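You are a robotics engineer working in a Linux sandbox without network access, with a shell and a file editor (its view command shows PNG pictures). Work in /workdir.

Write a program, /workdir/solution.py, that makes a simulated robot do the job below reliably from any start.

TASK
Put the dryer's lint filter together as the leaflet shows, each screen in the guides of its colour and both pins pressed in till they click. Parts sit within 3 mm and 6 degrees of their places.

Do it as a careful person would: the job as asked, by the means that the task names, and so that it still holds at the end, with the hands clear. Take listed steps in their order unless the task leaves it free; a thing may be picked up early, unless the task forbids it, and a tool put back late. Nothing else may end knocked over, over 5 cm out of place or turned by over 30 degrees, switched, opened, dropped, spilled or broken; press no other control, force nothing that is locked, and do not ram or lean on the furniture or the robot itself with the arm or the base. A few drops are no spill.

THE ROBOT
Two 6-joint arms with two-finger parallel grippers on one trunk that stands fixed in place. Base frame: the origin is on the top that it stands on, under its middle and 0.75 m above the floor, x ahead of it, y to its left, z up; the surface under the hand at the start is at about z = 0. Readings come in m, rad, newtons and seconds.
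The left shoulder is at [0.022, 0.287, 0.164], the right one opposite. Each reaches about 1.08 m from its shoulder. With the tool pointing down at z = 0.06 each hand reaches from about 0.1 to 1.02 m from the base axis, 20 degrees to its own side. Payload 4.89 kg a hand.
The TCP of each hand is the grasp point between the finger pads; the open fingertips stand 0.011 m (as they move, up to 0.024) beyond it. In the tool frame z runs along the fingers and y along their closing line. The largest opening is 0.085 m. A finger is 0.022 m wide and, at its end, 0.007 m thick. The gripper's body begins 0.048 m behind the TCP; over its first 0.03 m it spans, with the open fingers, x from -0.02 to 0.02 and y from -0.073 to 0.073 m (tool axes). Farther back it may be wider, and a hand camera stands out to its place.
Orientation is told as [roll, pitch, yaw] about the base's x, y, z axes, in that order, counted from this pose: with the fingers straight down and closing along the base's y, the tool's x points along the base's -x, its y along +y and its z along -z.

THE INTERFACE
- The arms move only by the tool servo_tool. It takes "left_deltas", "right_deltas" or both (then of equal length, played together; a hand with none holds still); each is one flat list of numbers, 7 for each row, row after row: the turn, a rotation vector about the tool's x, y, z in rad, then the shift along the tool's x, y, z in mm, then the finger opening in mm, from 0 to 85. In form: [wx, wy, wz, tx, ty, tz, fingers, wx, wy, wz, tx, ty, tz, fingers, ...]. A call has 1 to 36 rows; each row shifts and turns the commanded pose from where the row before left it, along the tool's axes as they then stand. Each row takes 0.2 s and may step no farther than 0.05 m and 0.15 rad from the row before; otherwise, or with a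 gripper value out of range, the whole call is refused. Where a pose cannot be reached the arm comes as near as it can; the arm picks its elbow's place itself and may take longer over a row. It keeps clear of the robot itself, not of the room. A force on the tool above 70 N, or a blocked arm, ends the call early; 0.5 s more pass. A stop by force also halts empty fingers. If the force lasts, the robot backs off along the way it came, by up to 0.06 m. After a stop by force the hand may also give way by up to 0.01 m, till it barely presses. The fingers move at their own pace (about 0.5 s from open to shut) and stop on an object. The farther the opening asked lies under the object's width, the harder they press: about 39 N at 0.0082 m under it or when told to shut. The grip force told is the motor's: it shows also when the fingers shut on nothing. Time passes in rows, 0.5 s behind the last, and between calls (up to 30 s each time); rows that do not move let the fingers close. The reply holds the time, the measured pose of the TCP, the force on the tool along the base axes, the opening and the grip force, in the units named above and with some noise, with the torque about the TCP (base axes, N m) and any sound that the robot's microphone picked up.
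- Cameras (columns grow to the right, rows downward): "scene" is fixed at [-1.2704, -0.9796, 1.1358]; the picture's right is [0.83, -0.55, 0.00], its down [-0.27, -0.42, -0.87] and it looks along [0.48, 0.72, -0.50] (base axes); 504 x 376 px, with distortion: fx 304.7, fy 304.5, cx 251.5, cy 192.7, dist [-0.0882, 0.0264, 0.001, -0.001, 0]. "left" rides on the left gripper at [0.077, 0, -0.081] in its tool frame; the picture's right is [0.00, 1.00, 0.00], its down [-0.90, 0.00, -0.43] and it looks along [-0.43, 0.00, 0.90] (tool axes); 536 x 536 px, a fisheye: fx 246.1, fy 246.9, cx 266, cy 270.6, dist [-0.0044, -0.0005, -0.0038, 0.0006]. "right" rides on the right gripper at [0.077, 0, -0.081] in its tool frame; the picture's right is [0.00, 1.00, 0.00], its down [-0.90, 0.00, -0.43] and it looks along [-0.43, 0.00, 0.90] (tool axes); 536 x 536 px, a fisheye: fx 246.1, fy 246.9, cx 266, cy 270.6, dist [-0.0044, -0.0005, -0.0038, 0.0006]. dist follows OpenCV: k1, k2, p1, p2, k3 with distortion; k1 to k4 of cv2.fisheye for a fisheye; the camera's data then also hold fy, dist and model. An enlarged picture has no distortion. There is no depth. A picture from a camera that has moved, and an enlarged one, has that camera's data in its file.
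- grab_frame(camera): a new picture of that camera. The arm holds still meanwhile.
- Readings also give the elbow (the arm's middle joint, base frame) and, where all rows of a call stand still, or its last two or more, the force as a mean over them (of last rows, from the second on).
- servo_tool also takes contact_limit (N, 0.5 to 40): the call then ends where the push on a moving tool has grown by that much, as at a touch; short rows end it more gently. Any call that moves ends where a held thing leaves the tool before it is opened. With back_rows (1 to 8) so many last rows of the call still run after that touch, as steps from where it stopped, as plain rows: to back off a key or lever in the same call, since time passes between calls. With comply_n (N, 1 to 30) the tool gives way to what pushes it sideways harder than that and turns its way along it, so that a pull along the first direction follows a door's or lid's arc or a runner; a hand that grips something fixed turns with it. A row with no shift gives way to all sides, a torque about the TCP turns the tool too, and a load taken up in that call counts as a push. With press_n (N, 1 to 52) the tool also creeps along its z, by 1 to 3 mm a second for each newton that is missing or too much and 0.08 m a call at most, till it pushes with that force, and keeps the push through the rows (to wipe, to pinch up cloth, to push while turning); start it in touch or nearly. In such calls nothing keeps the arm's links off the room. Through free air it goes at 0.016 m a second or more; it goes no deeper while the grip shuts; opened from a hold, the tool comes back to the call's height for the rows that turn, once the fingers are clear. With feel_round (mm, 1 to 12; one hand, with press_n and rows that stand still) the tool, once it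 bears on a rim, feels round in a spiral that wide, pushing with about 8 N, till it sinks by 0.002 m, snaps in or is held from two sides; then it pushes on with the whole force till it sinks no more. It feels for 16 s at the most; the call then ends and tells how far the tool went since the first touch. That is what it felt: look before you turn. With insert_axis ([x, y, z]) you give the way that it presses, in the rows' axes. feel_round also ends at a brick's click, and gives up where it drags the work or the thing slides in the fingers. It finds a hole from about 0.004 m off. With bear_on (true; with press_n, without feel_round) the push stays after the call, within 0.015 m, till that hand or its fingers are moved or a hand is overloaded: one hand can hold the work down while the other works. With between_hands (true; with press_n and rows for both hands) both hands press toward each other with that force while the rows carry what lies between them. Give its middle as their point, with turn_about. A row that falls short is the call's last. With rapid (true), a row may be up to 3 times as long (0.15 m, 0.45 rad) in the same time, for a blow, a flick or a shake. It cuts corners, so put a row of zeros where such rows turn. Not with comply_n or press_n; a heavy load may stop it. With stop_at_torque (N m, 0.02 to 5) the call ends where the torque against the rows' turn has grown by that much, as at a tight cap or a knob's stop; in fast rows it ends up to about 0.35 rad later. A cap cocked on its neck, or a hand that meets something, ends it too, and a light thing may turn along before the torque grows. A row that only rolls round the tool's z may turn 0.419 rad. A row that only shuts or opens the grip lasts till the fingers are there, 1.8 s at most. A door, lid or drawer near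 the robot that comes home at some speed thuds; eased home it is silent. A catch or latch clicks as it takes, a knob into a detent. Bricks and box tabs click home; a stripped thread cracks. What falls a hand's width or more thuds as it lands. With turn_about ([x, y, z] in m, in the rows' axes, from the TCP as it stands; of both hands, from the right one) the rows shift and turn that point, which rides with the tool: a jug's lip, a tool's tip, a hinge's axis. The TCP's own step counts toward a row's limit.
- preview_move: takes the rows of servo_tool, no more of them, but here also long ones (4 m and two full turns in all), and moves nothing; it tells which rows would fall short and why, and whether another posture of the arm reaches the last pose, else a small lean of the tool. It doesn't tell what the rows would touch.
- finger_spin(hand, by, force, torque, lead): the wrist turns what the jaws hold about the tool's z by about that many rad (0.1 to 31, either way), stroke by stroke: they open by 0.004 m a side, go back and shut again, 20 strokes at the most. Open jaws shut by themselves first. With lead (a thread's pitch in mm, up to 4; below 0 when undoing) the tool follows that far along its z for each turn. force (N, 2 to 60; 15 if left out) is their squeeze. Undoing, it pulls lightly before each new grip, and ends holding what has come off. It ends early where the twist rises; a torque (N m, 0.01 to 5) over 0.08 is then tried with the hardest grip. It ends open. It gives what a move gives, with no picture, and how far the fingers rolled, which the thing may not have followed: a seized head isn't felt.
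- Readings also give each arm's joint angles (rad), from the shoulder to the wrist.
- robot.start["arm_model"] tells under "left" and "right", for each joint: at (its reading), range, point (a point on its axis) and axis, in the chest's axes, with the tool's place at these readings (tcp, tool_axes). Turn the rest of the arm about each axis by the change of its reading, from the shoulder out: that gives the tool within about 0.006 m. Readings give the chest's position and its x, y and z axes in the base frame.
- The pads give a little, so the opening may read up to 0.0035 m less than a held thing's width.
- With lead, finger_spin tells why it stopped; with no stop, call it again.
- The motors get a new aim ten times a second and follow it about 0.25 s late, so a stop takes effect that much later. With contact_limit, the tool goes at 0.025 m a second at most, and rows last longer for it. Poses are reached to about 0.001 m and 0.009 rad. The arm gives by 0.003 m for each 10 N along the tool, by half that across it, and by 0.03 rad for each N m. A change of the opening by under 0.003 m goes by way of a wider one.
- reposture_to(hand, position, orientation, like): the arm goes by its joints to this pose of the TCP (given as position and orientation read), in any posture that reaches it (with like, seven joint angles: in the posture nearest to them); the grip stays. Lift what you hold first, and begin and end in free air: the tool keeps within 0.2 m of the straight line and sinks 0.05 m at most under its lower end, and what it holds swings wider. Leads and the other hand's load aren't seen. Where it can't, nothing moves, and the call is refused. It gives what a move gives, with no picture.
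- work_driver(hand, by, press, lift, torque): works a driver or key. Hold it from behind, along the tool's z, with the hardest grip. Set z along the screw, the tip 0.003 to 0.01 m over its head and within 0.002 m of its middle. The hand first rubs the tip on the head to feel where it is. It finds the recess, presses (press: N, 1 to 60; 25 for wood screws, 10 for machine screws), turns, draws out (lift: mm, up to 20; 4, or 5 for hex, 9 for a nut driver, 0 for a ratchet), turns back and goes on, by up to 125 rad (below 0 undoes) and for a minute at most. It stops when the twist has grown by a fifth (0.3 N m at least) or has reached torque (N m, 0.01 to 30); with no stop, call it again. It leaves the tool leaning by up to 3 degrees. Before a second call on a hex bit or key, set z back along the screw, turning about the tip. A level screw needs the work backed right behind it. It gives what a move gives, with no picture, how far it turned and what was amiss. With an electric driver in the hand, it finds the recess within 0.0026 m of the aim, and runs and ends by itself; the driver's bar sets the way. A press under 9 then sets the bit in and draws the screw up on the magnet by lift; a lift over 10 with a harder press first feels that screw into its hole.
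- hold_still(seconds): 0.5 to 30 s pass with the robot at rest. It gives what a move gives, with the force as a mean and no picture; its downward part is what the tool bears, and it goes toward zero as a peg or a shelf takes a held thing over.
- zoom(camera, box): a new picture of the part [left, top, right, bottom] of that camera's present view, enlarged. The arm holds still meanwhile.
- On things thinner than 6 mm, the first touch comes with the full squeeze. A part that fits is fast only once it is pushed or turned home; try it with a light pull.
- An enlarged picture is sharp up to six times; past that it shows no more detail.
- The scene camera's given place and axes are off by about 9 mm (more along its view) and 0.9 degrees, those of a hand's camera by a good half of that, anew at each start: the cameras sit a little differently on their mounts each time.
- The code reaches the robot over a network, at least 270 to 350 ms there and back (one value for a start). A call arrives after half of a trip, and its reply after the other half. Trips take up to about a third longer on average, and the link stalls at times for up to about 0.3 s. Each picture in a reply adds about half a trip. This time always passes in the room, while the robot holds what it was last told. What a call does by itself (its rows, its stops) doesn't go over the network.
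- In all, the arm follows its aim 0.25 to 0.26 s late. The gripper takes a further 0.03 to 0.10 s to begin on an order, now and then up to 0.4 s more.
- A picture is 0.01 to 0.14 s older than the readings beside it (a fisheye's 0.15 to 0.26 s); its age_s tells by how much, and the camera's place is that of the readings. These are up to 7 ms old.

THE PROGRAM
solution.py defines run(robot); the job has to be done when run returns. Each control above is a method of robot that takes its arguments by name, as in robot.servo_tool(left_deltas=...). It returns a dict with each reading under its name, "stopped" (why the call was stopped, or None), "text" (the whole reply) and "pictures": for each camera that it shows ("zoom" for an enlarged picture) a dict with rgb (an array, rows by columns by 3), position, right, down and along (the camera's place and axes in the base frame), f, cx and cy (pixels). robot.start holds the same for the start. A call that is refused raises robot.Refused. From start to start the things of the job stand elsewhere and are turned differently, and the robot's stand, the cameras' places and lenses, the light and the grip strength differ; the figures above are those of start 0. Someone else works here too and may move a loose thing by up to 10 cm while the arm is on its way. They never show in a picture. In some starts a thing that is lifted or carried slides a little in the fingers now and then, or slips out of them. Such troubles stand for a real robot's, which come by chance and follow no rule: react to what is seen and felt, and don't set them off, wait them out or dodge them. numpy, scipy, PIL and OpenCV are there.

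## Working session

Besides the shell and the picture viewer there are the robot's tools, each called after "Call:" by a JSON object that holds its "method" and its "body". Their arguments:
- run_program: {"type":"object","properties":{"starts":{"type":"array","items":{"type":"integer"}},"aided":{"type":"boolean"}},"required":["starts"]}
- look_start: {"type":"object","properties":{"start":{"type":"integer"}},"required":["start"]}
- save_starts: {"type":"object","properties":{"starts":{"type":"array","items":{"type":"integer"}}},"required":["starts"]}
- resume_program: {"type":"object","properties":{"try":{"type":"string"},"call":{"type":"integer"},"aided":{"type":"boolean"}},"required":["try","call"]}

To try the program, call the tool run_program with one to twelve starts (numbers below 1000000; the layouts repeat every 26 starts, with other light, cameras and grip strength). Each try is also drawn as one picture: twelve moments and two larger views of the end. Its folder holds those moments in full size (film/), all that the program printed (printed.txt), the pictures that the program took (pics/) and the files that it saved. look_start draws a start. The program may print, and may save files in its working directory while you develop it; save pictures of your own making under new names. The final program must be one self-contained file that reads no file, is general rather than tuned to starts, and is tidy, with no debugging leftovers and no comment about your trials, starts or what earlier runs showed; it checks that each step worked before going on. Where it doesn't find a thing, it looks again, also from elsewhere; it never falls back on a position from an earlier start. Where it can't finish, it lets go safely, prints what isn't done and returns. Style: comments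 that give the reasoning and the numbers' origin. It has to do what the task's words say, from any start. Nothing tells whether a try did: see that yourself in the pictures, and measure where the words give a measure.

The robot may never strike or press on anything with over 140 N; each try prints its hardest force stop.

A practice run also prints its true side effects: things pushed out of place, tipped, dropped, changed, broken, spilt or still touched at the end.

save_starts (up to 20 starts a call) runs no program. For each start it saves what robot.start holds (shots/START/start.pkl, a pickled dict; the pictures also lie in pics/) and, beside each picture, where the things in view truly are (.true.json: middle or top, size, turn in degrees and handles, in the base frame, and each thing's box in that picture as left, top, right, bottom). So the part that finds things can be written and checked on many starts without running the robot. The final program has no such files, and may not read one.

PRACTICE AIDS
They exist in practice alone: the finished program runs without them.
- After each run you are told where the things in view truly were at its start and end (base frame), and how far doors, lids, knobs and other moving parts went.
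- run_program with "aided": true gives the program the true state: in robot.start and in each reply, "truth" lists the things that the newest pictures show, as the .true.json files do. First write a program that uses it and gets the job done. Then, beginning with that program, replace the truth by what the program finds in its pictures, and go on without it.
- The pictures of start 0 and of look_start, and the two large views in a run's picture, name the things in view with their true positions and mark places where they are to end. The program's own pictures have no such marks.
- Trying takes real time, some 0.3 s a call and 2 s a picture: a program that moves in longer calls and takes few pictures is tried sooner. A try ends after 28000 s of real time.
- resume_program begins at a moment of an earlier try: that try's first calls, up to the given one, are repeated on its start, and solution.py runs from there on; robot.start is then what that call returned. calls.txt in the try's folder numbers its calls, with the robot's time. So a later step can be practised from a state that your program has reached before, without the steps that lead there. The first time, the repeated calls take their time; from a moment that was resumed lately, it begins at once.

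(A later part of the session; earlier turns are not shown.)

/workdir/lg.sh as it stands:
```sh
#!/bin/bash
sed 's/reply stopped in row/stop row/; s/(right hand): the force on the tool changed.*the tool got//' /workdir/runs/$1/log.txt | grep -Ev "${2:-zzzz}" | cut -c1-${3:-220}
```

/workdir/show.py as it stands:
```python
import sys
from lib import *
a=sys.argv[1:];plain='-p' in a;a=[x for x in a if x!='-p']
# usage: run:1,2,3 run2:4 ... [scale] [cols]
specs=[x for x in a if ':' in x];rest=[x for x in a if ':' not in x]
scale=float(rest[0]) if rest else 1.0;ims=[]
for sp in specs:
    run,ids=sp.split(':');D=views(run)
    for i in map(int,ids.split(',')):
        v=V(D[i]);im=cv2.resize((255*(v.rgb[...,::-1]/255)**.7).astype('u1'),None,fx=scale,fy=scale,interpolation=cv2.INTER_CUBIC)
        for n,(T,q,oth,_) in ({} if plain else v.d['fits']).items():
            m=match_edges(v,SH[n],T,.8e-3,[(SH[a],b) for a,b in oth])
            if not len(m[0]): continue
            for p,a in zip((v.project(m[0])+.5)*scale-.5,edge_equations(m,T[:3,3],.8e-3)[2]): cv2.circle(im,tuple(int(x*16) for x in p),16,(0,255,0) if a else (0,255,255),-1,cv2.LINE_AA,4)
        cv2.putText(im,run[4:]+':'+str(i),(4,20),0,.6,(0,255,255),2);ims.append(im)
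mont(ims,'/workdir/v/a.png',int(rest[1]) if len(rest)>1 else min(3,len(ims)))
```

Call:
{"method": "run_program", "body": {"starts": [23,12,22,3,2,17]}}

```text
start 23: the program ran to its end; ended at 1416 s after 1524 calls; force stops 0; side effects: none; picture: runs/032_start23/film.png
truly, at the start (base frame, m): filter housing middle [0.21, -0.035, 0.026], turned 4.0 degrees; orange mesh screen middle [0.381, 0.216, 0.039], turned -94.0 degrees; green mesh screen middle [0.388, 0.326, 0.039], turned -94.0 degrees; purple mesh screen middle [0.385, 0.271, 0.039], turned -94.0 degrees; filter foam block middle [0.232, 0.152, 0.03], turned -40.0 degrees; filter foam block middle [0.131, 0.259, 0.03], turned -134.0 degrees; seal frame middle [0.246, -0.265, 0.023], turned -86.0 degrees; filter cover middle [0.375, -0.257, 0.032], turned -86.0 degrees; locking pin middle [0.285, 0.238, 0.028], turned -97.0 degrees; locking pin middle [0.168, 0.08, 0.02], turned -105.0 degrees; lint filter leaflet middle [0.56, 0.018, 0.133], turned -90.0 degrees; lint filter parts board middle [0.33, 0.275, 0.017], turned -94.0 degrees; cream trolley middle [0.488, 0.525, 0.382], turned -90.0 degrees; trolley castor middle [0.307, 0.433, 0.028], turned to 0.0 degrees (shut 0.0, open 360.0); trolley wheel middle [0.302, 0.433, 0.015], turned to 0.0 degrees (shut 0.0, open 360.0); lint filter fittings board middle [0.31, -0.261, 0.01], turned -86.0 degrees
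truly, at the end (base frame, m): filter housing middle [0.212, -0.036, 0.026], turned 5.0 degrees; orange mesh screen middle [0.152, -0.042, 0.038], turned 5.0 degrees; green mesh screen middle [0.212, -0.036, 0.038], turned 5.0 degrees; purple mesh screen middle [0.271, -0.031, 0.038], turned 5.0 degrees; filter foam block middle [0.183, -0.039, 0.037], turned 5.0 degrees; filter foam block middle [0.242, -0.033, 0.037], turned -175.0 degrees; seal frame middle [0.211, -0.036, 0.043], turned 5.0 degrees; filter cover middle [0.212, -0.036, 0.07], turned -175.0 degrees; locking pin middle [0.317, -0.026, 0.048], turned -21.0 degrees; locking pin middle [0.106, -0.046, 0.048], turned 1.0 degrees; lint filter fittings board middle [0.31, -0.261, 0.01], turned -86.0 degrees; top white drawer unit drawer middle [0.169, -0.17, -0.111], slid to 0.0 (shut 0.0, open 0.475); lint filter parts board middle [0.33, 0.275, 0.017], turned -94.0 degrees; lint filter leaflet middle [0.56, 0.018, 0.133], turned -90.0 degrees
truly, parts that move: trolley castor turns from 0 (shut) to 360 (open) degrees: 0 at the start, 0 to 0 on the way, 0 at the end; trolley wheel turns from 0 (shut) to 360 (open) degrees: 0 at the start, 0 to 0 on the way, 0 at the end; top white drawer unit drawer slides from 0 (shut) to 475 (open) mm: 0 at the start, 0 to 0 on the way, 0 at the end; second white drawer unit drawer slides from 0 (shut) to 475 (open) mm: 0 at the start, 0 to 0 on the way, 0 at the end; trolley castor turns from 0 (shut) to 360 (open) degrees: 0 at the start, 0 to 0 on the way, 0 at the end; trolley wheel turns from 0 (shut) to 360 (open) degrees: 0 at the start, 0 to 0 on the way, 0 at the end; trolley castor turns from 0 (shut) to 360 (open) degrees: 0 at the start, 0 to 0 on the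 way, 0 at the end; trolley wheel turns from 0 (shut) to 360 (open) degrees: 0 at the start, 0 to 0 on the way, 0 at the end
the hand didn't arrive (test drop); looking again
the pin was laid down for a better grasp; looking again
the hand didn't arrive (test drop); looking again
the filter is together

start 12: the program ran to its end; ended at 1129 s after 756 calls; force stops 0; side effects: none; picture: runs/032_start12/film.png
truly, at the start (base frame, m): filter housing middle [0.31, -0.029, 0.026], turned -172.0 degrees; orange mesh screen middle [0.368, 0.155, 0.039], turned -87.0 degrees; green mesh screen middle [0.362, 0.265, 0.039], turned -87.0 degrees; purple mesh screen middle [0.365, 0.21, 0.039], turned -87.0 degrees; filter foam block middle [0.264, 0.298, 0.037], turned 42.0 degrees; filter foam block middle [0.088, 0.158, 0.03], turned -49.0 degrees; seal frame middle [0.252, -0.326, 0.023], turned -87.0 degrees; filter cover middle [0.382, -0.32, 0.032], turned -87.0 degrees; locking pin middle [0.14, -0.097, 0.02], turned 175.0 degrees; locking pin middle [0.143, -0.017, 0.02], turned 155.0 degrees; lint filter leaflet middle [0.56, -0.032, 0.133], turned -90.0 degrees; cream trolley middle [0.488, 0.475, 0.382], turned -90.0 degrees; lint filter parts board middle [0.31, 0.207, 0.017], turned -87.0 degrees; lint filter fittings board middle [0.316, -0.323, 0.01], turned -87.0 degrees; trolley castor middle [0.307, 0.383, 0.028], turned to 0.0 degrees (shut 0.0, open 360.0); trolley wheel middle [0.302, 0.383, 0.015], turned to 0.0 degrees (shut 0.0, open 360.0)
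truly, at the end (base frame, m): filter housing middle [0.31, -0.029, 0.026], turned -172.0 degrees; orange mesh screen middle [0.37, -0.021, 0.038], turned -172.0 degrees; green mesh screen middle [0.31, -0.029, 0.038], turned -172.0 degrees; purple mesh screen middle [0.251, -0.038, 0.038], turned 8.0 degrees; filter foam block middle [0.28, -0.034, 0.037], turned -172.0 degrees; filter foam block middle [0.339, -0.026, 0.037], turned 8.0 degrees; seal frame middle [0.309, -0.029, 0.043], turned 8.0 degrees; filter cover middle [0.311, -0.029, 0.07], turned -172.0 degrees; locking pin middle [0.415, -0.015, 0.048], turned 160.0 degrees; locking pin middle [0.205, -0.044, 0.048], turned 174.0 degrees; lint filter parts board middle [0.31, 0.207, 0.017], turned -87.0 degrees; lint filter fittings board middle [0.316, -0.323, 0.01], turned -87.0 degrees; lint filter leaflet middle [0.56, -0.032, 0.133], turned -90.0 degrees; top white drawer unit drawer middle [0.169, -0.22, -0.111], slid to 0.0 (shut 0.0, open 0.475)
truly, parts that move: trolley castor turns from 0 (shut) to 360 (open) degrees: 0 at the start, 0 to 0 on the way, 0 at the end; trolley wheel turns from 0 (shut) to 360 (open) degrees: 0 at the start, 0 to 0 on the way, 0 at the end; top white drawer unit drawer slides from 0 (shut) to 475 (open) mm: 0 at the start, 0 to 0 on the way, 0 at the end; right white cupboard door turns from 0 (shut) to 108 (open) degrees: 0 at the start, 0 to 0 on the way, 0 at the end; second white drawer unit drawer slides from 0 (shut) to 475 (open) mm: 0 at the start, 0 to 0 on the way, 0 at the end; trolley castor turns from 0 (shut) to 360 (open) degrees: 0 at the start, 0 to 0 on the way, 0 at the end; trolley wheel turns from 0 (shut) to 360 (open) degrees: 0 at the start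, 0 to 0 on the way, 0 at the end; trolley castor turns from 0 (shut) to 360 (open) degrees: 0 at the start, 0 to 0 on the way, 0 at the end
the hand didn't arrive (test drop); looking again
the filter is together

start 22: the program ran to its end; ended at 1314 s after 1211 calls; force stops 0; side effects: none; picture: runs/032_start22/film.png
truly, at the start (base frame, m): filter housing middle [0.281, -0.065, 0.026], turned -10.0 degrees; orange mesh screen middle [0.37, 0.142, 0.039], turned -92.0 degrees; green mesh screen middle [0.373, 0.252, 0.039], turned -92.0 degrees; purple mesh screen middle [0.371, 0.197, 0.039], turned -92.0 degrees; filter foam block middle [0.158, 0.289, 0.012], turned 157.0 degrees; filter foam block middle [0.259, 0.102, 0.036], turned 139.0 degrees; seal frame middle [0.255, -0.314, 0.023], turned -88.0 degrees; filter cover middle [0.385, -0.31, 0.032], turned -88.0 degrees; small spray bottle trigger middle [0.57, 0.769, 0.18], turned to -0.0 degrees (shut 0.0, open 20.0); small spray bottle middle [0.58, 0.74, 0.112], turned -70.0 degrees; lint filter leaflet middle [0.56, -0.032, 0.133], turned -90.0 degrees; cream trolley middle [0.488, 0.475, 0.382], turned -90.0 degrees; lint roller middle [0.34, 0.67, 0.026], turned -6.0 degrees; iron plug middle [0.738, 0.84, 0.18], turned -90.0 degrees; pen pot middle [0.67, 0.66, 0.049], turned -90.0 degrees; trolley castor middle [0.307, 0.567, 0.028], turned to 0.0 degrees (shut 0.0, open 360.0)
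truly, at the end (base frame, m): filter housing middle [0.281, -0.064, 0.026], turned -10.0 degrees; orange mesh screen middle [0.222, -0.053, 0.038], turned -10.0 degrees; purple mesh screen middle [0.34, -0.074, 0.038], turned -10.0 degrees; filter foam block middle [0.311, -0.069, 0.037], turned 170.0 degrees; seal frame middle [0.28, -0.063, 0.043], turned -10.0 degrees; filter cover middle [0.28, -0.063, 0.07], turned -10.0 degrees; locking pin middle [0.385, -0.082, 0.049], turned 57.0 degrees; locking pin middle [0.176, -0.045, 0.048], turned -64.0 degrees; lint filter leaflet middle [0.56, -0.032, 0.133], turned -90.0 degrees; lint filter fittings board middle [0.319, -0.312, 0.01], turned -88.0 degrees; lint filter parts board middle [0.317, 0.199, 0.017], turned -92.0 degrees; top white drawer unit drawer middle [0.169, -0.22, -0.111], slid to 0.0 (shut 0.0, open 0.475)
truly, parts that move: small spray bottle trigger turns from 0 (shut) to 20 (open) degrees: -0 at the start, -0 to -0 on the way, -0 at the end; trolley castor turns from 0 (shut) to 360 (open) degrees: 0 at the start, 0 to 0 on the way, 0 at the end; top white drawer unit drawer slides from 0 (shut) to 475 (open) mm: 0 at the start, 0 to 0 on the way, 0 at the end; second white drawer unit drawer slides from 0 (shut) to 475 (open) mm: 0 at the start, 0 to 0 on the way, 0 at the end; trolley wheel turns from 0 (shut) to 360 (open) degrees: 0 at the start, 0 to 0 on the way, 0 at the end; trolley wheel turns from 0 (shut) to 360 (open) degrees: 0 at the start, 0 to 0 on the way, 0 at the end; trolley wheel turns from 0 (shut) to 360 (open) degrees: 0 at the start, 0 to 0 on the way, 0 at the end; right white cupboard door turns from 0 (shut) to 108 (open) degrees: 0 at the start, 0 to 0 on the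 way, 0 at the end
the hand didn't arrive (test drop); looking again
something is in the way at the pin; looking again
the pin was laid down for a better grasp; looking again
the filter is together

start 3: the program ran to its end; ended at 1087 s after 1003 calls; force stops 0; side effects: none; picture: runs/032_start3/film.png
truly, at the start (base frame, m): filter housing middle [0.225, -0.029, 0.026], turned -14.0 degrees; orange mesh screen middle [0.365, 0.148, 0.039], turned -90.0 degrees; green mesh screen middle [0.365, 0.258, 0.039], turned -90.0 degrees; purple mesh screen middle [0.365, 0.203, 0.039], turned -90.0 degrees; filter foam block middle [0.502, 0.253, 0.03], turned 72.0 degrees; filter foam block middle [0.155, 0.288, 0.012], turned 131.0 degrees; seal frame middle [0.245, -0.295, 0.023], turned -87.0 degrees; filter cover middle [0.375, -0.288, 0.032], turned -87.0 degrees; locking pin middle [0.425, -0.009, 0.02], turned 26.0 degrees; locking pin middle [0.154, 0.119, 0.02], turned 107.0 degrees; small spray bottle trigger middle [0.57, 0.769, 0.18], turned to -0.0 degrees (shut 0.0, open 20.0); small spray bottle middle [0.58, 0.74, 0.112], turned -70.0 degrees; cream trolley middle [0.488, 0.475, 0.382], turned -90.0 degrees; lint roller middle [0.34, 0.67, 0.026], turned -6.0 degrees; lint filter leaflet middle [0.56, -0.032, 0.133], turned -90.0 degrees; iron plug middle [0.738, 0.84, 0.18], turned -90.0 degrees
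truly, at the end (base frame, m): filter housing middle [0.227, -0.028, 0.026], turned -14.0 degrees; orange mesh screen middle [0.169, -0.013, 0.038], turned 166.0 degrees; purple mesh screen middle [0.285, -0.042, 0.038], turned -15.0 degrees; filter foam block middle [0.199, -0.02, 0.037], turned -14.0 degrees; seal frame middle [0.226, -0.028, 0.043], turned -14.0 degrees; filter cover middle [0.227, -0.029, 0.07], turned 166.0 degrees; locking pin middle [0.329, -0.054, 0.048], turned 32.0 degrees; locking pin middle [0.124, -0.002, 0.048], turned -96.0 degrees; lint filter leaflet middle [0.56, -0.032, 0.133], turned -90.0 degrees; lint filter fittings board middle [0.309, -0.291, 0.01], turned -87.0 degrees; lint filter parts board middle [0.31, 0.203, 0.017], turned -90.0 degrees; top white drawer unit drawer middle [0.169, -0.22, -0.111], slid to 0.0 (shut 0.0, open 0.475)
truly, parts that move: small spray bottle trigger turns from 0 (shut) to 20 (open) degrees: -0 at the start, -0 to -0 on the way, -0 at the end; top white drawer unit drawer slides from 0 (shut) to 475 (open) mm: 0 at the start, 0 to 0 on the way, 0 at the end; trolley castor turns from 0 (shut) to 360 (open) degrees: 0 at the start, 0 to 0 on the way, 0 at the end; trolley wheel turns from 0 (shut) to 360 (open) degrees: 0 at the start, 0 to 0 on the way, 0 at the end; trolley castor turns from 0 (shut) to 360 (open) degrees: 0 at the start, 0 to 0 on the way, 0 at the end; trolley wheel turns from 0 (shut) to 360 (open) degrees: 0 at the start, 0 to 0 on the way, 0 at the end; trolley castor turns from 0 (shut) to 360 (open) degrees: 0 at the start, 0 to 0 on the way, 0 at the end; trolley wheel turns from 0 (shut) to 360 (open) degrees: 0 at the start, 0 to 0 on the way, 0 at the end
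the hand didn't arrive (test drop); looking again
the foam block was laid down for a better grasp; looking again
the hand didn't arrive (test drop); looking again
the filter is together

start 2: the program ran to its end; ended at 1571 s after 1774 calls; force stops 0; side effects: none; picture: runs/032_start2/film.png
truly, at the start (base frame, m): filter housing middle [0.227, -0.019, 0.026], turned 167.0 degrees; orange mesh screen middle [0.365, 0.198, 0.039], turned -90.0 degrees; green mesh screen middle [0.365, 0.308, 0.039], turned -90.0 degrees; purple mesh screen middle [0.365, 0.253, 0.039], turned -90.0 degrees; filter foam block middle [0.226, 0.121, 0.03], turned 40.0 degrees; filter foam block middle [0.089, 0.278, 0.03], turned -84.0 degrees; seal frame middle [0.247, -0.259, 0.023], turned -95.0 degrees; filter cover middle [0.376, -0.269, 0.032], turned -95.0 degrees; locking pin middle [0.351, 0.126, 0.02], turned 26.0 degrees; locking pin middle [0.16, 0.215, 0.02], turned -16.0 degrees; lint filter leaflet middle [0.561, 0.007, 0.133], turned -90.0 degrees; lint filter parts board middle [0.31, 0.253, 0.017], turned -90.0 degrees; cream trolley middle [0.488, 0.525, 0.382], turned -90.0 degrees; lint filter fittings board middle [0.31, -0.264, 0.01], turned -95.0 degrees; trolley castor middle [0.307, 0.433, 0.028], turned to 0.0 degrees (shut 0.0, open 360.0); trolley wheel middle [0.302, 0.433, 0.015], turned to 0.0 degrees (shut 0.0, open 360.0)
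truly, at the end (base frame, m): filter housing middle [0.224, -0.017, 0.026], turned 166.0 degrees; orange mesh screen middle [0.282, -0.031, 0.038], turned 166.0 degrees; green mesh screen middle [0.225, -0.016, 0.038], turned -14.0 degrees; purple mesh screen middle [0.167, -0.002, 0.038], turned -14.0 degrees; filter foam block middle [0.253, -0.024, 0.037], turned 166.0 degrees; filter foam block middle [0.195, -0.009, 0.037], turned 166.0 degrees; seal frame middle [0.224, -0.016, 0.043], turned -14.0 degrees; filter cover middle [0.224, -0.016, 0.07], turned -14.0 degrees; locking pin middle [0.327, -0.042, 0.049], turned -56.0 degrees; locking pin middle [0.121, 0.008, 0.048], turned -148.0 degrees; lint filter parts board middle [0.31, 0.253, 0.017], turned -90.0 degrees; top white drawer unit drawer middle [0.169, -0.17, -0.111], slid to 0.0 (shut 0.0, open 0.475); lint filter fittings board middle [0.31, -0.264, 0.01], turned -95.0 degrees; lint filter leaflet middle [0.561, 0.007, 0.133], turned -90.0 degrees
truly, parts that move: trolley castor turns from 0 (shut) to 360 (open) degrees: 0 at the start, 0 to 0 on the way, 0 at the end; trolley wheel turns from 0 (shut) to 360 (open) degrees: 0 at the start, 0 to 0 on the way, 0 at the end; top white drawer unit drawer slides from 0 (shut) to 475 (open) mm: 0 at the start, 0 to 0 on the way, 0 at the end; second white drawer unit drawer slides from 0 (shut) to 475 (open) mm: 0 at the start, 0 to 0 on the way, 0 at the end; trolley castor turns from 0 (shut) to 360 (open) degrees: 0 at the start, 0 to 0 on the way, 0 at the end; trolley wheel turns from 0 (shut) to 360 (open) degrees: 0 at the start, 0 to 0 on the way, 0 at the end; trolley castor turns from 0 (shut) to 360 (open) degrees: 0 at the start, 0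 to 0 on the way, 0 at the end; trolley wheel turns from 0 (shut) to 360 (open) degrees: 0 at the start, 0 to 0 on the way, 0 at the end
the hand didn't arrive (test drop); looking again
the pin was laid down for a better grasp; looking again
the hand didn't arrive (test drop); looking again
the pin was laid down for a better grasp; looking again
the filter is together

start 17: the program ran to its end; ended at 1117 s after 920 calls; force stops 0; side effects: none; picture: runs/032_start17/film.png
truly, at the start (base frame, m): filter housing middle [0.289, 0.033, 0.026], turned -91.0 degrees; orange mesh screen middle [0.365, 0.198, 0.039], turned -90.0 degrees; green mesh screen middle [0.365, 0.308, 0.039], turned -90.0 degrees; purple mesh screen middle [0.365, 0.253, 0.039], turned -90.0 degrees; filter foam block middle [0.468, 0.303, 0.03], turned 35.0 degrees; filter foam block middle [0.145, 0.191, 0.012], turned 154.0 degrees; seal frame middle [0.248, -0.254, 0.023], turned -92.0 degrees; filter cover middle [0.378, -0.258, 0.032], turned -92.0 degrees; locking pin middle [0.298, 0.259, 0.028], turned 72.0 degrees; locking pin middle [0.152, 0.042, 0.02], turned -48.0 degrees; lint filter leaflet middle [0.561, 0.016, 0.133], turned -88.0 degrees; cream trolley middle [0.488, 0.525, 0.382], turned -90.0 degrees; lint filter parts board middle [0.31, 0.253, 0.017], turned -90.0 degrees; trolley castor middle [0.307, 0.433, 0.028], turned to 0.0 degrees (shut 0.0, open 360.0); trolley wheel middle [0.302, 0.433, 0.015], turned to 0.0 degrees (shut 0.0, open 360.0)
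truly, at the end (base frame, m): filter housing middle [0.289, 0.031, 0.026], turned -92.0 degrees; orange mesh screen middle [0.291, 0.09, 0.038], turned -92.0 degrees; green mesh screen middle [0.289, 0.03, 0.038], turned -92.0 degrees; purple mesh screen middle [0.287, -0.029, 0.038], turned 89.0 degrees; filter foam block middle [0.287, 0.0, 0.037], turned 88.0 degrees; filter foam block middle [0.289, 0.061, 0.037], turned -92.0 degrees; seal frame middle [0.289, 0.03, 0.043], turned 88.0 degrees; filter cover middle [0.289, 0.03, 0.07], turned 88.0 degrees; locking pin middle [0.285, -0.075, 0.048], turned -41.0 degrees; locking pin middle [0.292, 0.136, 0.048], turned -122.0 degrees; lint filter fittings board middle [0.312, -0.256, 0.01], turned -92.0 degrees; lint filter leaflet middle [0.561, 0.016, 0.133], turned -88.0 degrees; top white drawer unit drawer middle [0.169, -0.17, -0.111], slid to 0.0 (shut 0.0, open 0.475); lint filter parts board middle [0.31, 0.253, 0.017], turned -90.0 degrees
truly, parts that move: trolley castor turns from 0 (shut) to 360 (open) degrees: 0 at the start, 0 to 0 on the way, 0 at the end; trolley wheel turns from 0 (shut) to 360 (open) degrees: 0 at the start, 0 to 0 on the way, 0 at the end; top white drawer unit drawer slides from 0 (shut) to 475 (open) mm: 0 at the start, 0 to 0 on the way, 0 at the end; right white cupboard door turns from 0 (shut) to 108 (open) degrees: 0 at the start, 0 to 0 on the way, 0 at the end; trolley wheel turns from 0 (shut) to 360 (open) degrees: 0 at the start, 0 to 0 on the way, 0 at the end; trolley wheel turns from 0 (shut) to 360 (open) degrees: 0 at the start, 0 to 0 on the way, 0 at the end; trolley castor turns from 0 (shut) to 360 (open) degrees: 0 at the start, 0 to 0 on the way, 0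 at the end; trolley castor turns from 0 (shut) to 360 (open) degrees: 0 at the start, 0 to 0 on the way, 0 at the end
the hand didn't arrive (test drop); looking again
the pin was laid down for a better grasp; looking again
the hand didn't arrive (test drop); looking again
the filter is together
```

```bash
cd /workdir && cp -r src src_032; grep -l leant runs/032*/log.txt; cut -c1-200 sim.txt; tail -n 3 map_pin.txt; grep -h -E "False$|^fail" map_pin.txt map_screen.txt map_foam.txt | cut -c1-150; for s in 22; do grep -B6 -A3 "in the way" runs/032_start$s/log.txt | grep -Ev 'board|follow|truth|preview' | sed 's/reply stopped in row/stop row/; s/(right hand): the force on the tool changed.*the tool got//' | cut -c1-230; done
```

```text
0 fo0.5 fo0.3 or1.2 gr3.8 pu1.0 se2.9d16 co0.1 pi0.9 pi0.9 2.6s | trunk 28 hand seal  [0.14 0.09 0.08] | trolley 26 hand green [0.36 0.31 0.11]
1 fo0.2 fo0.1 or0.9 gr4.4 pu1.0 se2.7d16 co0.2 pi0.8 pi1.9/15 1.8s | trolley 22 hand green [0.39 0.31 0.11]
2 fo0.1 fo0.9 or1.0 gr3.9 pu1.1 se2.6d16 co0.0 pi0.9 pi0.8 1.3s | trunk 14 hand seal  [0.14 0.   0.1 ] | trolley 26 hand green [0.36 0.31 0.11]
3 fo9.5/45Wd18 fo4.1 or1.0 gr2.8 pu1.0 se2.6d16 co0.0 pi0.8 pi0.9 1.3s | leaflet 17 hand pin [ 0.42 -0.01  0.05] | trunk 13 hand seal  [ 0.14 -0.01  0.1 ] | trolley 26 hand green [0.36 0.26 0.11]
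4 fo0.5 fo1.0/15 or1.0 gr4.0 pu1.1 se2.6d16 co0.0 pi0.8 pi0.8 1.9s | trolley 26 hand green [0.36 0.31 0.11]
5 fo0.2 fo1.1 or0.9 gr1.7 pu0.9 se2.5d16 co0.1 pi0.8 pi2.3 3.1s | trunk 26 wrist foam  [0.04 0.18 0.11] | trolley 5 wrist pin [0.36 0.34 0.14]
6 fo8.9/25Wd16 fo1.3/15 or0.8 gr3.3 pu0.8 se2.7d16 co0.2 pi0.9 pi0.9 2.4s | trunk 16 wrist foam  [0.15 0.17 0.11] | trolley 26 hand green [0.36 0.31 0.11]
7 fo0.1 fo3.7 or1.0 gr3.8 pu1.0 se2.6d16 co0.1 pi0.9 pi2.3 1.4s | trunk 13 hand seal  [ 0.14 -0.03  0.1 ] | trolley 26 hand green [0.36 0.26 0.11]
8 fo0.0 fo0.1 or0.9 gr4.6 pu1.0 se2.9d16 co0.2 pi1.0 pi1.1 1.6s | trolley 7 hand green [0.37 0.33 0.11]
9 fo0.1 fo1.0 or0.9 gr3.9 pu1.0 se2.5d16 co0.1 pi1.1 pi1.8/15 1.2s | leaflet 14 hand pin [0.44 0.21 0.07] | trolley 26 hand green [0.36 0.26 0.11]
10 fo0.4 fo0.2 or1.0 gr4.4 pu1.0 se2.8d16 co0.1 pi0.9 pi2.1 1.8s | leaflet 8 hand pin [0.44 0.03 0.05]
11 fo0.2 fo0.2 or0.8 gr4.2 pu0.9 se2.4d16 co0.2 pi1.3 pi1.1 2.2s | trolley 14 hand green [0.39 0.32 0.11]
12 fo0.4 fo2.5 or1.0 gr3.7 pu1.1 se2.7d16 co0.0 pi0.8 pi0.8 1.4s | trunk 19 hand pin [ 0.14 -0.02  0.08] | trolley -5 hand foam  [0.26 0.3  0.11]
13 fo0.2 fo1.6/15 or0.8 gr1.2 pu0.8 se2.8d16 co0.2 pi0.9 pi0.9 2.1s | trolley 20 load foam  [0.45 0.34 0.08]
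14 fo0.0 fo0.1 or0.9 gr1.3 pu0.9 se2.5d16 co0.1 pi0.8 pi1.8/15 1.9s | trolley 26 hand green [0.36 0.31 0.11]
15 fo0.1 fo9.2/25Wd16 or0.8 gr1.1 pu0.8 se2.8d16 co1.5 pi0.8 pi1.8/15 2.0s | leaflet 29 load cover [ 0.4  -0.28  0.14] | trolley 14 load foam  [0.25 0.36 0.04]
16 fo0.2 fo0.6 or0.8 gr1.0 pu0.8 se2.4d16 co0.2 pi1.0 pi2.0/15 2.1s | leaflet 19 hand pin [0.42 0.1  0.05] | trunk 27 hand foam  [0.13 0.07 0.06] | trolley 26 hand green [0.36 0.31 0.11]
17 fo9.0/25Wd16 fo4.9/15 or0.8 gr3.6 pu0.8 se2.6d16 co0.2 pi0.9 pi1.0 2.7s | leaflet 15 wrist foam  [0.47 0.3  0.06] | trolley 26 hand green [0.36 0.31 0.11]
18 fo0.2 fo0.6 or0.8 gr3.7 pu0.9 se2.7d16 co0.2 pi0.9 pi0.9 1.9s | leaflet 29 hand pin [0.42 0.09 0.05] | trunk 28 hand foam  [0.12 0.14 0.06] | trolley 26 hand green [0.36 0.31 0.11]
19 fo0.3 fo3.6 or1.0 gr4.5 pu1.1 se2.7d16 co0.0 pi1.2 pi0.9 3.3s | trunk 25 wrist pin [0.08 0.09 0.14]
20 fo3.4 fo4.2 or1.0 gr3.9 pu1.1 se2.6d16 co0.0 pi0.8 pi0.9 1.8s | leaflet 17 hand foam  [0.47 0.29 0.06] | trolley 26 hand green [0.36 0.31 0.11]
21 fo0.1 fo11.5/45Wd12 or1.0 gr4.3 pu1.0 se2.7d16 co0.1 pi0.9 pi0.9 3.6s | leaflet 28 load cover [ 0.38 -0.08  0.14] | trunk -3 wrist foam  [0.18 0.16 0.13]
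22 fo0.1 fo10.8/45Wd12 or1.0 gr4.5 pu1.1 se2.6d16 co0.0 3.1s | 
23 fo0.1 fo0.2 or1.0 gr4.6 pu1.2 se2.7d16 co0.0 pi0.9 pi0.8 1.5s | trunk 26 hand orang [ 0.15 -0.04  0.09] | trolley 7 hand green [0.39 0.33 0.11]
24 fo1.0/15 fo3.6Wd4 or0.9 gr1.0 pu0.9 se2.5d16 co1.9 pi1.7/15 1.3s | trolley 26 hand green [ 0.36 -0.09  0.11] | shse 24  seal  [ 0.32 -0.44  0.12]
25 fo0.0 fo0.0 or0.8 gr4.2 pu0.9 se2.4d16 co0.2 pi0.9 pi0.9 1.8s | trolley 19 hand green [0.39 0.31 0.11]
(107, 2, True, '<150 256 19|180 0 177>') [26.6 17.9  0.9] True
(111, 12, True, '<157 -50 19|-180 0 -83>') [26.3 18.7  0.9] True
fail 0 of 120 stages [ 0 20 87 12  1] t 106.6938247680664
fail 0 of 120 stages [ 0 20 87 12  1] t 106.6938247680664
(65, 4, False, '<249 113 2|-32 -90 0>') [inf] False
fail 1 of 150 stages [ 0 90 59] t 12.334097385406494
943.3 v96 c786 plan 9.53 (0.021 <244.8 88.3 22.3|180.0 -60.0 -74.1> None)
973.9 v98 c792 inspect pin <253.1 62.3 12.4|-13.2 -88.9 -63.7> 0.823 0.81
973.9 v98 c811 plan 9.02 (0.021 <247.1 87.8 24.6|180.0 -60.0 -76.9> None)
1004.7 v98 c816   stop row 3  <247.4 87.9 33.5|180.0 -59.9 -76.9> [0.90 0.00 -0.10] [0.05 0.01 -0.03]
1005.9 v98 c817 PRINT something is in the way at the pin; looking again
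--
1050.5 v100 c975 plan 13 (0.021 <247.0 87.9 24.9|180.0 -60.0 -76.8> None)
1096.5 v100 c980   stop row 2  <246.6 88.1 33.5|-180.0 -59.9 -76.8> [-0.70 0.60 0.10] [0.03 -0.02 -0.02]
1097.6 v100 c981 PRINT something is in the way at the pin; looking again
```

```bash
cd /workdir && cat audit.py | head -50; python3 audit.py 031_start12 2>&1 | tail -12; awk '$1>900' runs/032_start22/log.txt | grep -Ev 'follow|truth|preview' | sed 's/reply stopped in row/stop row/; s/(right hand): the force on the tool changed.*the tool got//' | cut -c1-200 | head -50
```

```text
import sys,pickle,re,ast
for f in ('a_geom','b_parts','d_arm'): exec(open(f'/workdir/src/{f}.py').read())
lay={};k=None
for l in open('/workdir/lay.txt'):
    if l.startswith('=='): k=int(l.split()[1]); lay[k]={}
    else:
        m=re.match(r'\s+(.*?) (\[.*?\]) (\[.*?\]) (\S+)',l)
        if m: lay[k][m[1]]=(ast.literal_eval(m[2]),ast.literal_eval(m[3]),float(m[4]))
def obstacles(k):
    L=lay[k]; out={}
    c,s,y=L['lint filter leaflet']; F=pose([c[0],c[1],0],turn(EZ*np.radians(y+90)))
    out['leaflet']=(Shape().box((0,6),(-210,210),(0,305),edges=None),F@pose([-.0965,0,0],turn(EY*np.radians(30))))
    c,s,y=L.get('cream trolley',([0.488,0.125,0.382],0,-90))
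    out['trolley']=(Shape().box((-188,188),(-118,118),(0,724),edges=None),pose([c[0],c[1],0],turn(EZ*np.radians(y+90))))
    out['trunk']=(Shape().post(0,(0,500),50),np.eye(4))
    return out
class R: pass
for run in sys.argv[1:]:
    path,start=pickle.load(open(f'/workdir/{run}/path.pkl','rb')); r=R(); r.start=start; arm=Arm(r,'right')
    obs=obstacles(int(run.strip('/').split('start')[1])%26); worst={}
    for t,side,poses,op,held in path:
        if side!='right' or t<12: continue
        for a,b in zip(poses,poses[1:]):
            g=gap(a,b); n=int(max(np.linalg.norm(g[:3])/.02,np.linalg.norm(g[3:])/.15))+1
            for s in np.arange(1,n+1)/n:
                T=nudged(a,g*s); P={'hand':np.vstack([carry(T,BULK),carry(T,gripper(round(op,2)).corners)])}
                so=arm.solve(T)
                if so: P['wrist']=(so[1][:,None]+JOINT).reshape(-1,3)
                if held: P['load']=carry(T@held[1],{'cover':COVER,'blue':FOAM,'black':SEAL,'red':PIN}.get(held[0],FOAM).edges[:,:3])
                for on,(sh,F) in obs.items():
                    for pn,p in P.items():
                        d=sh.distance(carry(inv(F),p)).min()
                        if d<worst.get(on,(9,))[0]: worst[on]=(d,pn,t,np.round(T[:3,3],2))
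    print(run[5:],' | '.join(f'{k} {v[0]*1e3:.0f} {v[1]} t{v[2]:.0f} {v[3]}' for k,v in worst.items()))
Traceback (most recent call last):
  File "/workdir/audit.py", line 19, in <module>
    path,start=pickle.load(open(f'/workdir/{run}/path.pkl','rb')); r=R(); r.start=start; arm=Arm(r,'right')
                           ~~~~^^^^^^^^^^^^^^^^^^^^^^^^^^^^^^^^^
FileNotFoundError: [Errno 2] No such file or directory: '/workdir/031_start12/path.pkl'
903.5 v93 c739 inspect pin <326.5 286.8 12.7|57.1 -0.8 -7.0> 0.856 0.978
903.5 v93 c746 plan 3.44 (0.021 <324.5 271.6 37.1|-180.0 27.1 -97.5> None)
922.4 v93 c752 gripped 0.0208 [0.03 -0.47 0.36 8.67 0.68 8.15]
929.0 v93 c756   reply heard: thud <250.0 46.7 159.4|169.4 4.1 -130.7> [0.40 0.00 -0.30] [-0.01 0.02 0.01]
929.0 v93 c756 DROP pin 8 0.374 <250.0 46.7 159.4|169.4 4.1 -130.7> 0.0117
929.0 v93 c756 PRINT the hand didn't arrive (test drop); looking again
943.3 v96 c767 survey pin ((<251.9 63.1 10.1|-88.9 0.6 15.9> 0.954))
943.3 v96 c767 board <315.5 199.7 0.0|0.0 -0.0 -2.6> (0.794)
943.3 v96 c767 board <318.7 -311.8 -0.0|0.0 -0.0 1.5> (0.919)
943.3 v96 c786 plan 9.53 (0.021 <244.8 88.3 22.3|180.0 -60.0 -74.1> None)
973.9 v98 c792 inspect pin <253.1 62.3 12.4|-13.2 -88.9 -63.7> 0.823 0.81
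973.9 v98 c811 plan 9.02 (0.021 <247.1 87.8 24.6|180.0 -60.0 -76.9> None)
1004.7 v98 c816   stop row 3  <247.4 87.9 33.5|180.0 -59.9 -76.9> [0.90 0.00 -0.10] [0.05 0.01 -0.03]
1005.9 v98 c817 PRINT something is in the way at the pin; looking again
1009.3 v98 c894 plan 13 (0.021 <247.1 87.8 24.6|180.0 -60.0 -76.9> None)
1050.5 v100 c900 inspect pin <253.0 62.4 12.6|-7.2 89.0 96.0> 0.836 0.839
1050.5 v100 c975 plan 13 (0.021 <247.0 87.9 24.9|180.0 -60.0 -76.8> None)
1096.5 v100 c980   stop row 2  <246.6 88.1 33.5|-180.0 -59.9 -76.8> [-0.70 0.60 0.10] [0.03 -0.02 -0.02]
1097.6 v100 c981 PRINT something is in the way at the pin; looking again
1101.0 v100 c1067 plan 13.2 (0.04 <253.0 62.4 29.3|-180.0 0.0 13.2> <135.6 97.5 10.5|180.0 -90.0 0.0>)
1146.3 v102 c1073 inspect pin <253.5 62.9 10.2|173.6 -87.2 111.0> 0.827 0.797
1146.3 v102 c1135 plan 12.9 (0.04 <257.5 64.7 26.3|177.1 15.0 13.8> <135.6 97.5 10.5|180.0 -90.0 0.0>)
1192.2 v102 c1141 gripped 0.0399 [1.32 -0.02 0.01 -4.09 -0.48 1.16]
1215.4 v102 c1150 PRINT the pin was laid down for a better grasp; looking again
1216.6 v102 c1155 plan 6.74 (0.021 <161.1 98.1 21.9|179.5 -60.0 -179.4> None)
1227.7 v104 c1161 inspect pin <134.6 98.2 11.0|106.6 -88.6 72.8> 0.949 0.984
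1227.7 v104 c1165 plan 6.38 (0.021 <160.8 97.8 23.2|180.0 -60.0 179.3> None)
1246.8 v104 c1171 gripped 0.0208 [-0.19 0.66 -0.70 0.03 2.80 5.17]
1257.4 v105 c1176 hold [1.53 0.36 -2.85 -0.39 -24 0.39] (0.783 0.532 0.783 0.783) 0.0208 
1262.0 v107 c1179 hold [-0.29 0.05 0.38 0.22 -3.80 0.05] (0.826 0.706 0.826 0.826) 0.0208 
1269.6 v108 c1184   stop row 3  <392.8 -86.9 97.2|-179.5 28.0 -24.7> [-0.50 0.30 0.30] [0.00 0.00 0.01]
1269.6 v108 c1184 lowered 24.5 0.012 [0.00 0.00] [-0.47 -0.52 -13 -0.66 4.30 -5.55]
1272.3 v109 c1188 hold [0.13 0.01 -0.16 0.12 -3.38 0.19] (0.848 0.5 0.848 0.848) 0.0208 
1276.9 v111 c1191 hold [-0.15 0.08 0.22 0.18 -1.47 0.05] (0.783 0.8 0.783 0.783) 0.0208 
1285.2 v112 c1196   stop row 5  <393.2 -87.4 95.2|-179.4 28.3 -25.2> [0.40 -0.20 -0.30] [0.00 -0.01 -0.01]
1285.2 v112 c1196 lowered 22.6 0.004 [0.00 0.00] [-1.16 0.14 -19 -2.53 2.24 3.99]
1294.8 v112 c1201   stop row 6  <393.5 -87.0 82.4|-179.5 28.0 -25.0> [2.60 -0.60 -1.30] [-0.01 -0.03 -0.01]
1294.8 v112 c1201 lowered 9.8 0.004 [0.90 0.00] [-0.65 -0.64 -5.80 0.37 6.39 0.51]
1297.2 v112 c1202   reply heard: snap <394.3 -87.0 74.8|-179.4 28.8 -25.0> [0.90 -2.10 21] [-0.05 0.28 0.03]
1297.2 v112 c1202 pushed <386.7 -83.1 50.3|0.2 0.5 -25.3> [0.90 -2.10 21]
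1310.5 v114 c1210 seated pin [-0.43 -0.89 -1.17 7.71 0.72 2.02] 0.846 (0.846 0.846 0.821 0.205 0.14)
1313.4 v114 c1211 PRINT the filter is together
1313.4 v114 c1211 real 1.65e+03 cpu 264
```

```bash
cd /workdir && python3 show.py 032_start22:94,97,98,100
```

```text
(no output)
```

View /workdir/v/a.png

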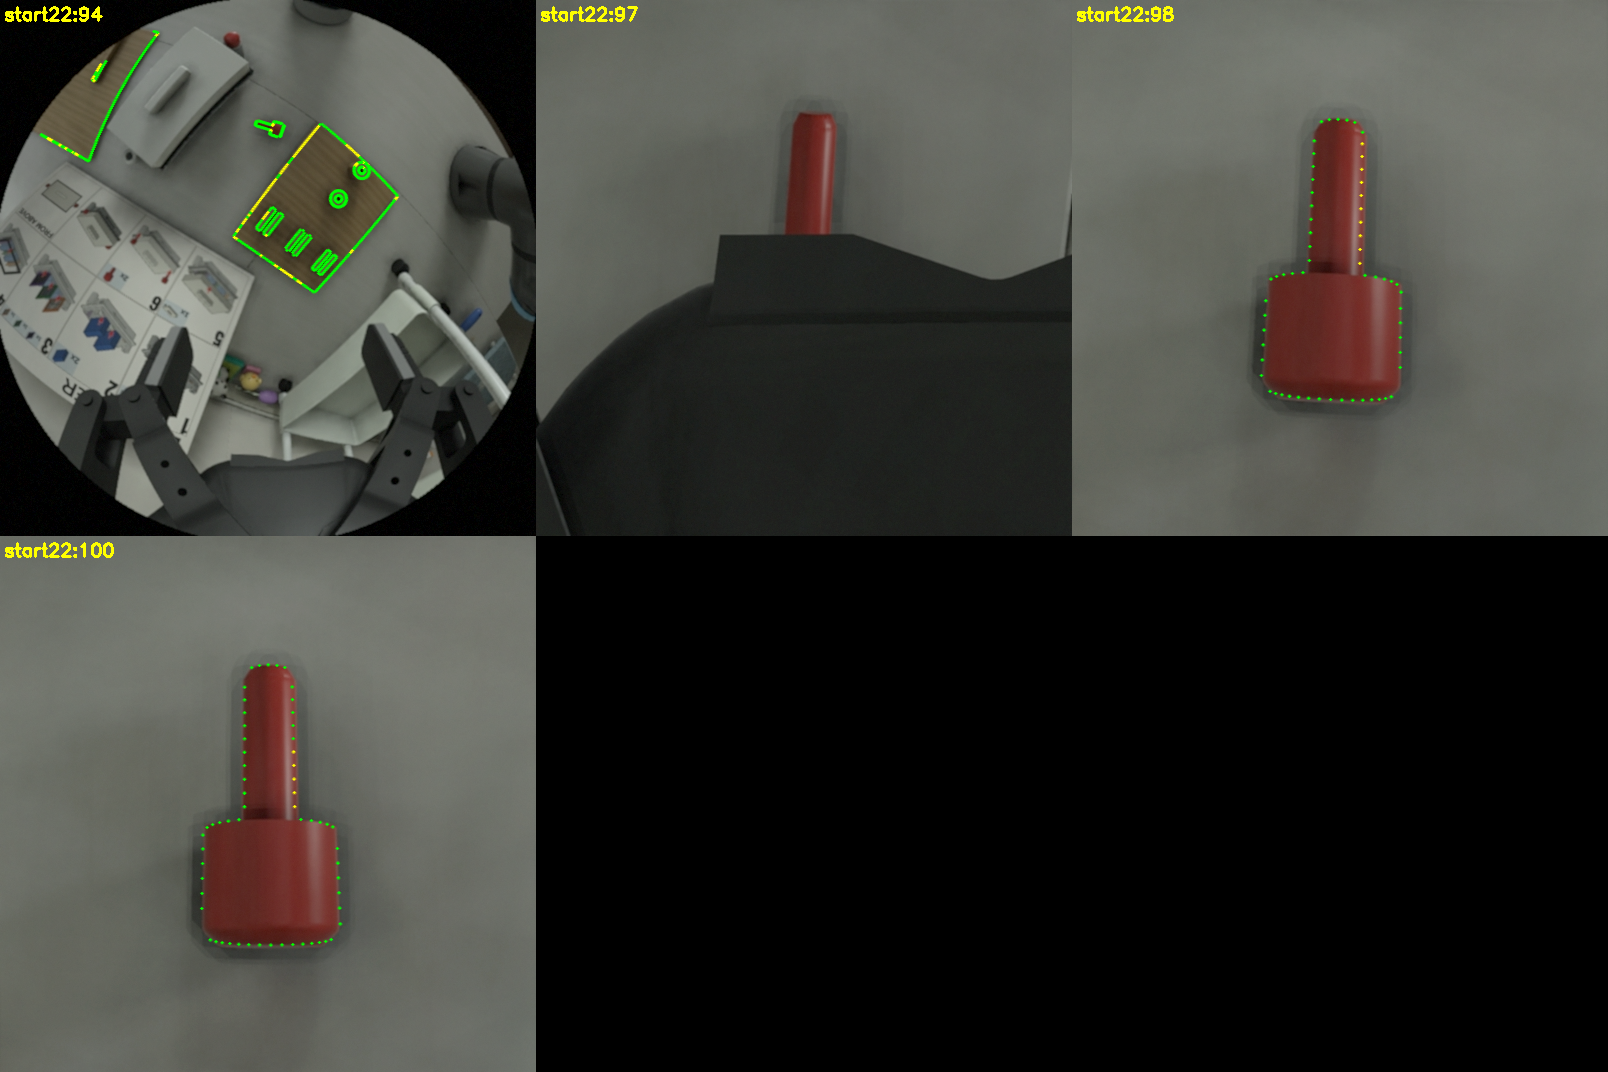

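```bash
cd /workdir && python3 audit.py runs/031_start* runs/032_start* runs/030_start* runs/029_start* 2>&1 | cut -c1-200; cat map_foam.txt | cut -c1-120
```

```text
031_start12 leaflet 41 load t494 [ 0.38 -0.32  0.08] | trolley -11 wrist t815 [0.17 0.17 0.14] | trunk -23 wrist t95 [0.09 0.16 0.07]
031_start20 leaflet 17 hand t88 [0.47 0.29 0.06] | trolley 25 hand t304 [0.37 0.31 0.13] | trunk -8 wrist t854 [ 0.19 -0.05  0.09]
031_start23 leaflet 46 load t357 [0.38 0.27 0.09] | trolley 6 hand t274 [0.39 0.33 0.09] | trunk -7 wrist t1012 [0.16 0.03 0.14]
031_start7 leaflet 20 hand t691 [0.45 0.24 0.05] | trolley 26 hand t289 [0.37 0.26 0.11] | trunk -41 wrist t830 [0.08 0.04 0.16]
031_start71 leaflet 41 hand t846 [ 0.32 -0.23  0.03] | trolley 147 hand t265 [0.32 0.31 0.13] | trunk -42 wrist t527 [0.08 0.09 0.07]
031_start9 leaflet 10 hand t487 [0.44 0.21 0.05] | trolley 26 hand t252 [0.36 0.26 0.12] | trunk -32 wrist t68 [0.07 0.15 0.12]
032_start12 leaflet 36 load t689 [ 0.38 -0.32  0.07] | trolley -9 hand t257 [0.27 0.3  0.11] | trunk -23 wrist t91 [0.09 0.15 0.12]
032_start17 leaflet 4 hand t423 [0.48 0.31 0.02] | trolley 9 hand t320 [0.47 0.3  0.08] | trunk -17 wrist t97 [0.18 0.12 0.14]
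032_start2 leaflet 34 load t808 [ 0.38 -0.27  0.07] | trolley 26 hand t609 [0.36 0.31 0.11] | trunk 2 wrist t1555 [0.12 0.01 0.12]
032_start22 leaflet 6 hand t1295 [ 0.39 -0.09  0.08] | trolley 10 hand t901 [0.31 0.26 0.14] | trunk -23 wrist t180 [0.24 0.01 0.16]
032_start23 leaflet 39 wrist t1171 [0.26 0.14 0.02] | trolley 6 hand t480 [0.39 0.33 0.12] | trunk -5 wrist t953 [0.12 0.14 0.08]
032_start3 leaflet 18 hand t992 [ 0.43 -0.01  0.05] | trolley 17 hand t411 [0.45 0.26 0.11] | trunk 10 wrist t926 [0.15 0.12 0.05]
030_start116 leaflet 41 load t500 [ 0.38 -0.32  0.08] | trolley -10 hand t159 [0.27 0.3  0.11] | trunk -23 wrist t109 [0.09 0.16 0.11]
030_start128 leaflet 32 load t600 [ 0.39 -0.65  0.08] | trolley 6 hand t768 [ 0.45 -0.06  0.08] | trunk 1 wrist t655 [ 0.18 -0.12  0.12]
030_start154 leaflet 32 load t622 [ 0.39 -0.65  0.08] | trolley 9 wrist t814 [ 0.45 -0.06  0.1 ] | trunk -6 wrist t695 [ 0.18 -0.12  0.08]
030_start201 leaflet 50 load t212 [0.33 0.2  0.09] | trolley 147 hand t266 [0.32 0.31 0.1 ] | trunk -42 wrist t540 [0.08 0.09 0.12]
030_start357 leaflet 49 load t211 [0.33 0.2  0.09] | trolley 147 hand t278 [0.32 0.31 0.12] | trunk -41 wrist t540 [0.08 0.09 0.1 ]
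030_start71 leaflet 49 load t218 [0.33 0.2  0.09] | trolley 146 hand t282 [0.32 0.31 0.13] | trunk -42 wrist t530 [0.08 0.09 0.12]
029_start113 leaflet 5 hand t487 [0.44 0.21 0.05] | trolley 26 hand t261 [0.36 0.26 0.1 ] | trunk -31 wrist t83 [0.08 0.15 0.12]
029_start129 leaflet 36 load t556 [ 0.39 -0.25  0.08] | trolley 18 hand t356 [0.39 0.31 0.09] | trunk 1 wrist t143 [0.1  0.18 0.13]
029_start168 leaflet 41 load t486 [ 0.38 -0.32  0.08] | trolley -9 hand t155 [0.27 0.3  0.11] | trunk -22 wrist t91 [0.09 0.16 0.1 ]
029_start227 leaflet 50 load t495 [ 0.32 -0.25  0.08] | trolley 146 hand t285 [0.32 0.31 0.12] | trunk -41 wrist t565 [0.08 0.09 0.05]
029_start253 leaflet 40 hand t13 [ 0.55 -0.09  0.32] | trolley 147 hand t380 [0.32 0.31 0.09] | trunk -43 wrist t743 [0.09 0.09 0.12]
029_start357 leaflet 49 load t223 [0.33 0.2  0.09] | trolley 147 hand t296 [0.32 0.31 0.09] | trunk -41 wrist t563 [0.08 0.09 0.06]
029_start55 leaflet 16 hand t751 [ 0.43 -0.01  0.05] | trolley 25 hand t371 [0.37 0.26 0.09] | trunk 7 wrist t698 [0.12 0.   0.09]
029_start97 leaflet 49 load t491 [ 0.32 -0.25  0.08] | trolley 147 hand t262 [0.32 0.31 0.11] | trunk -43 wrist t546 [0.08 0.09 0.12]
```

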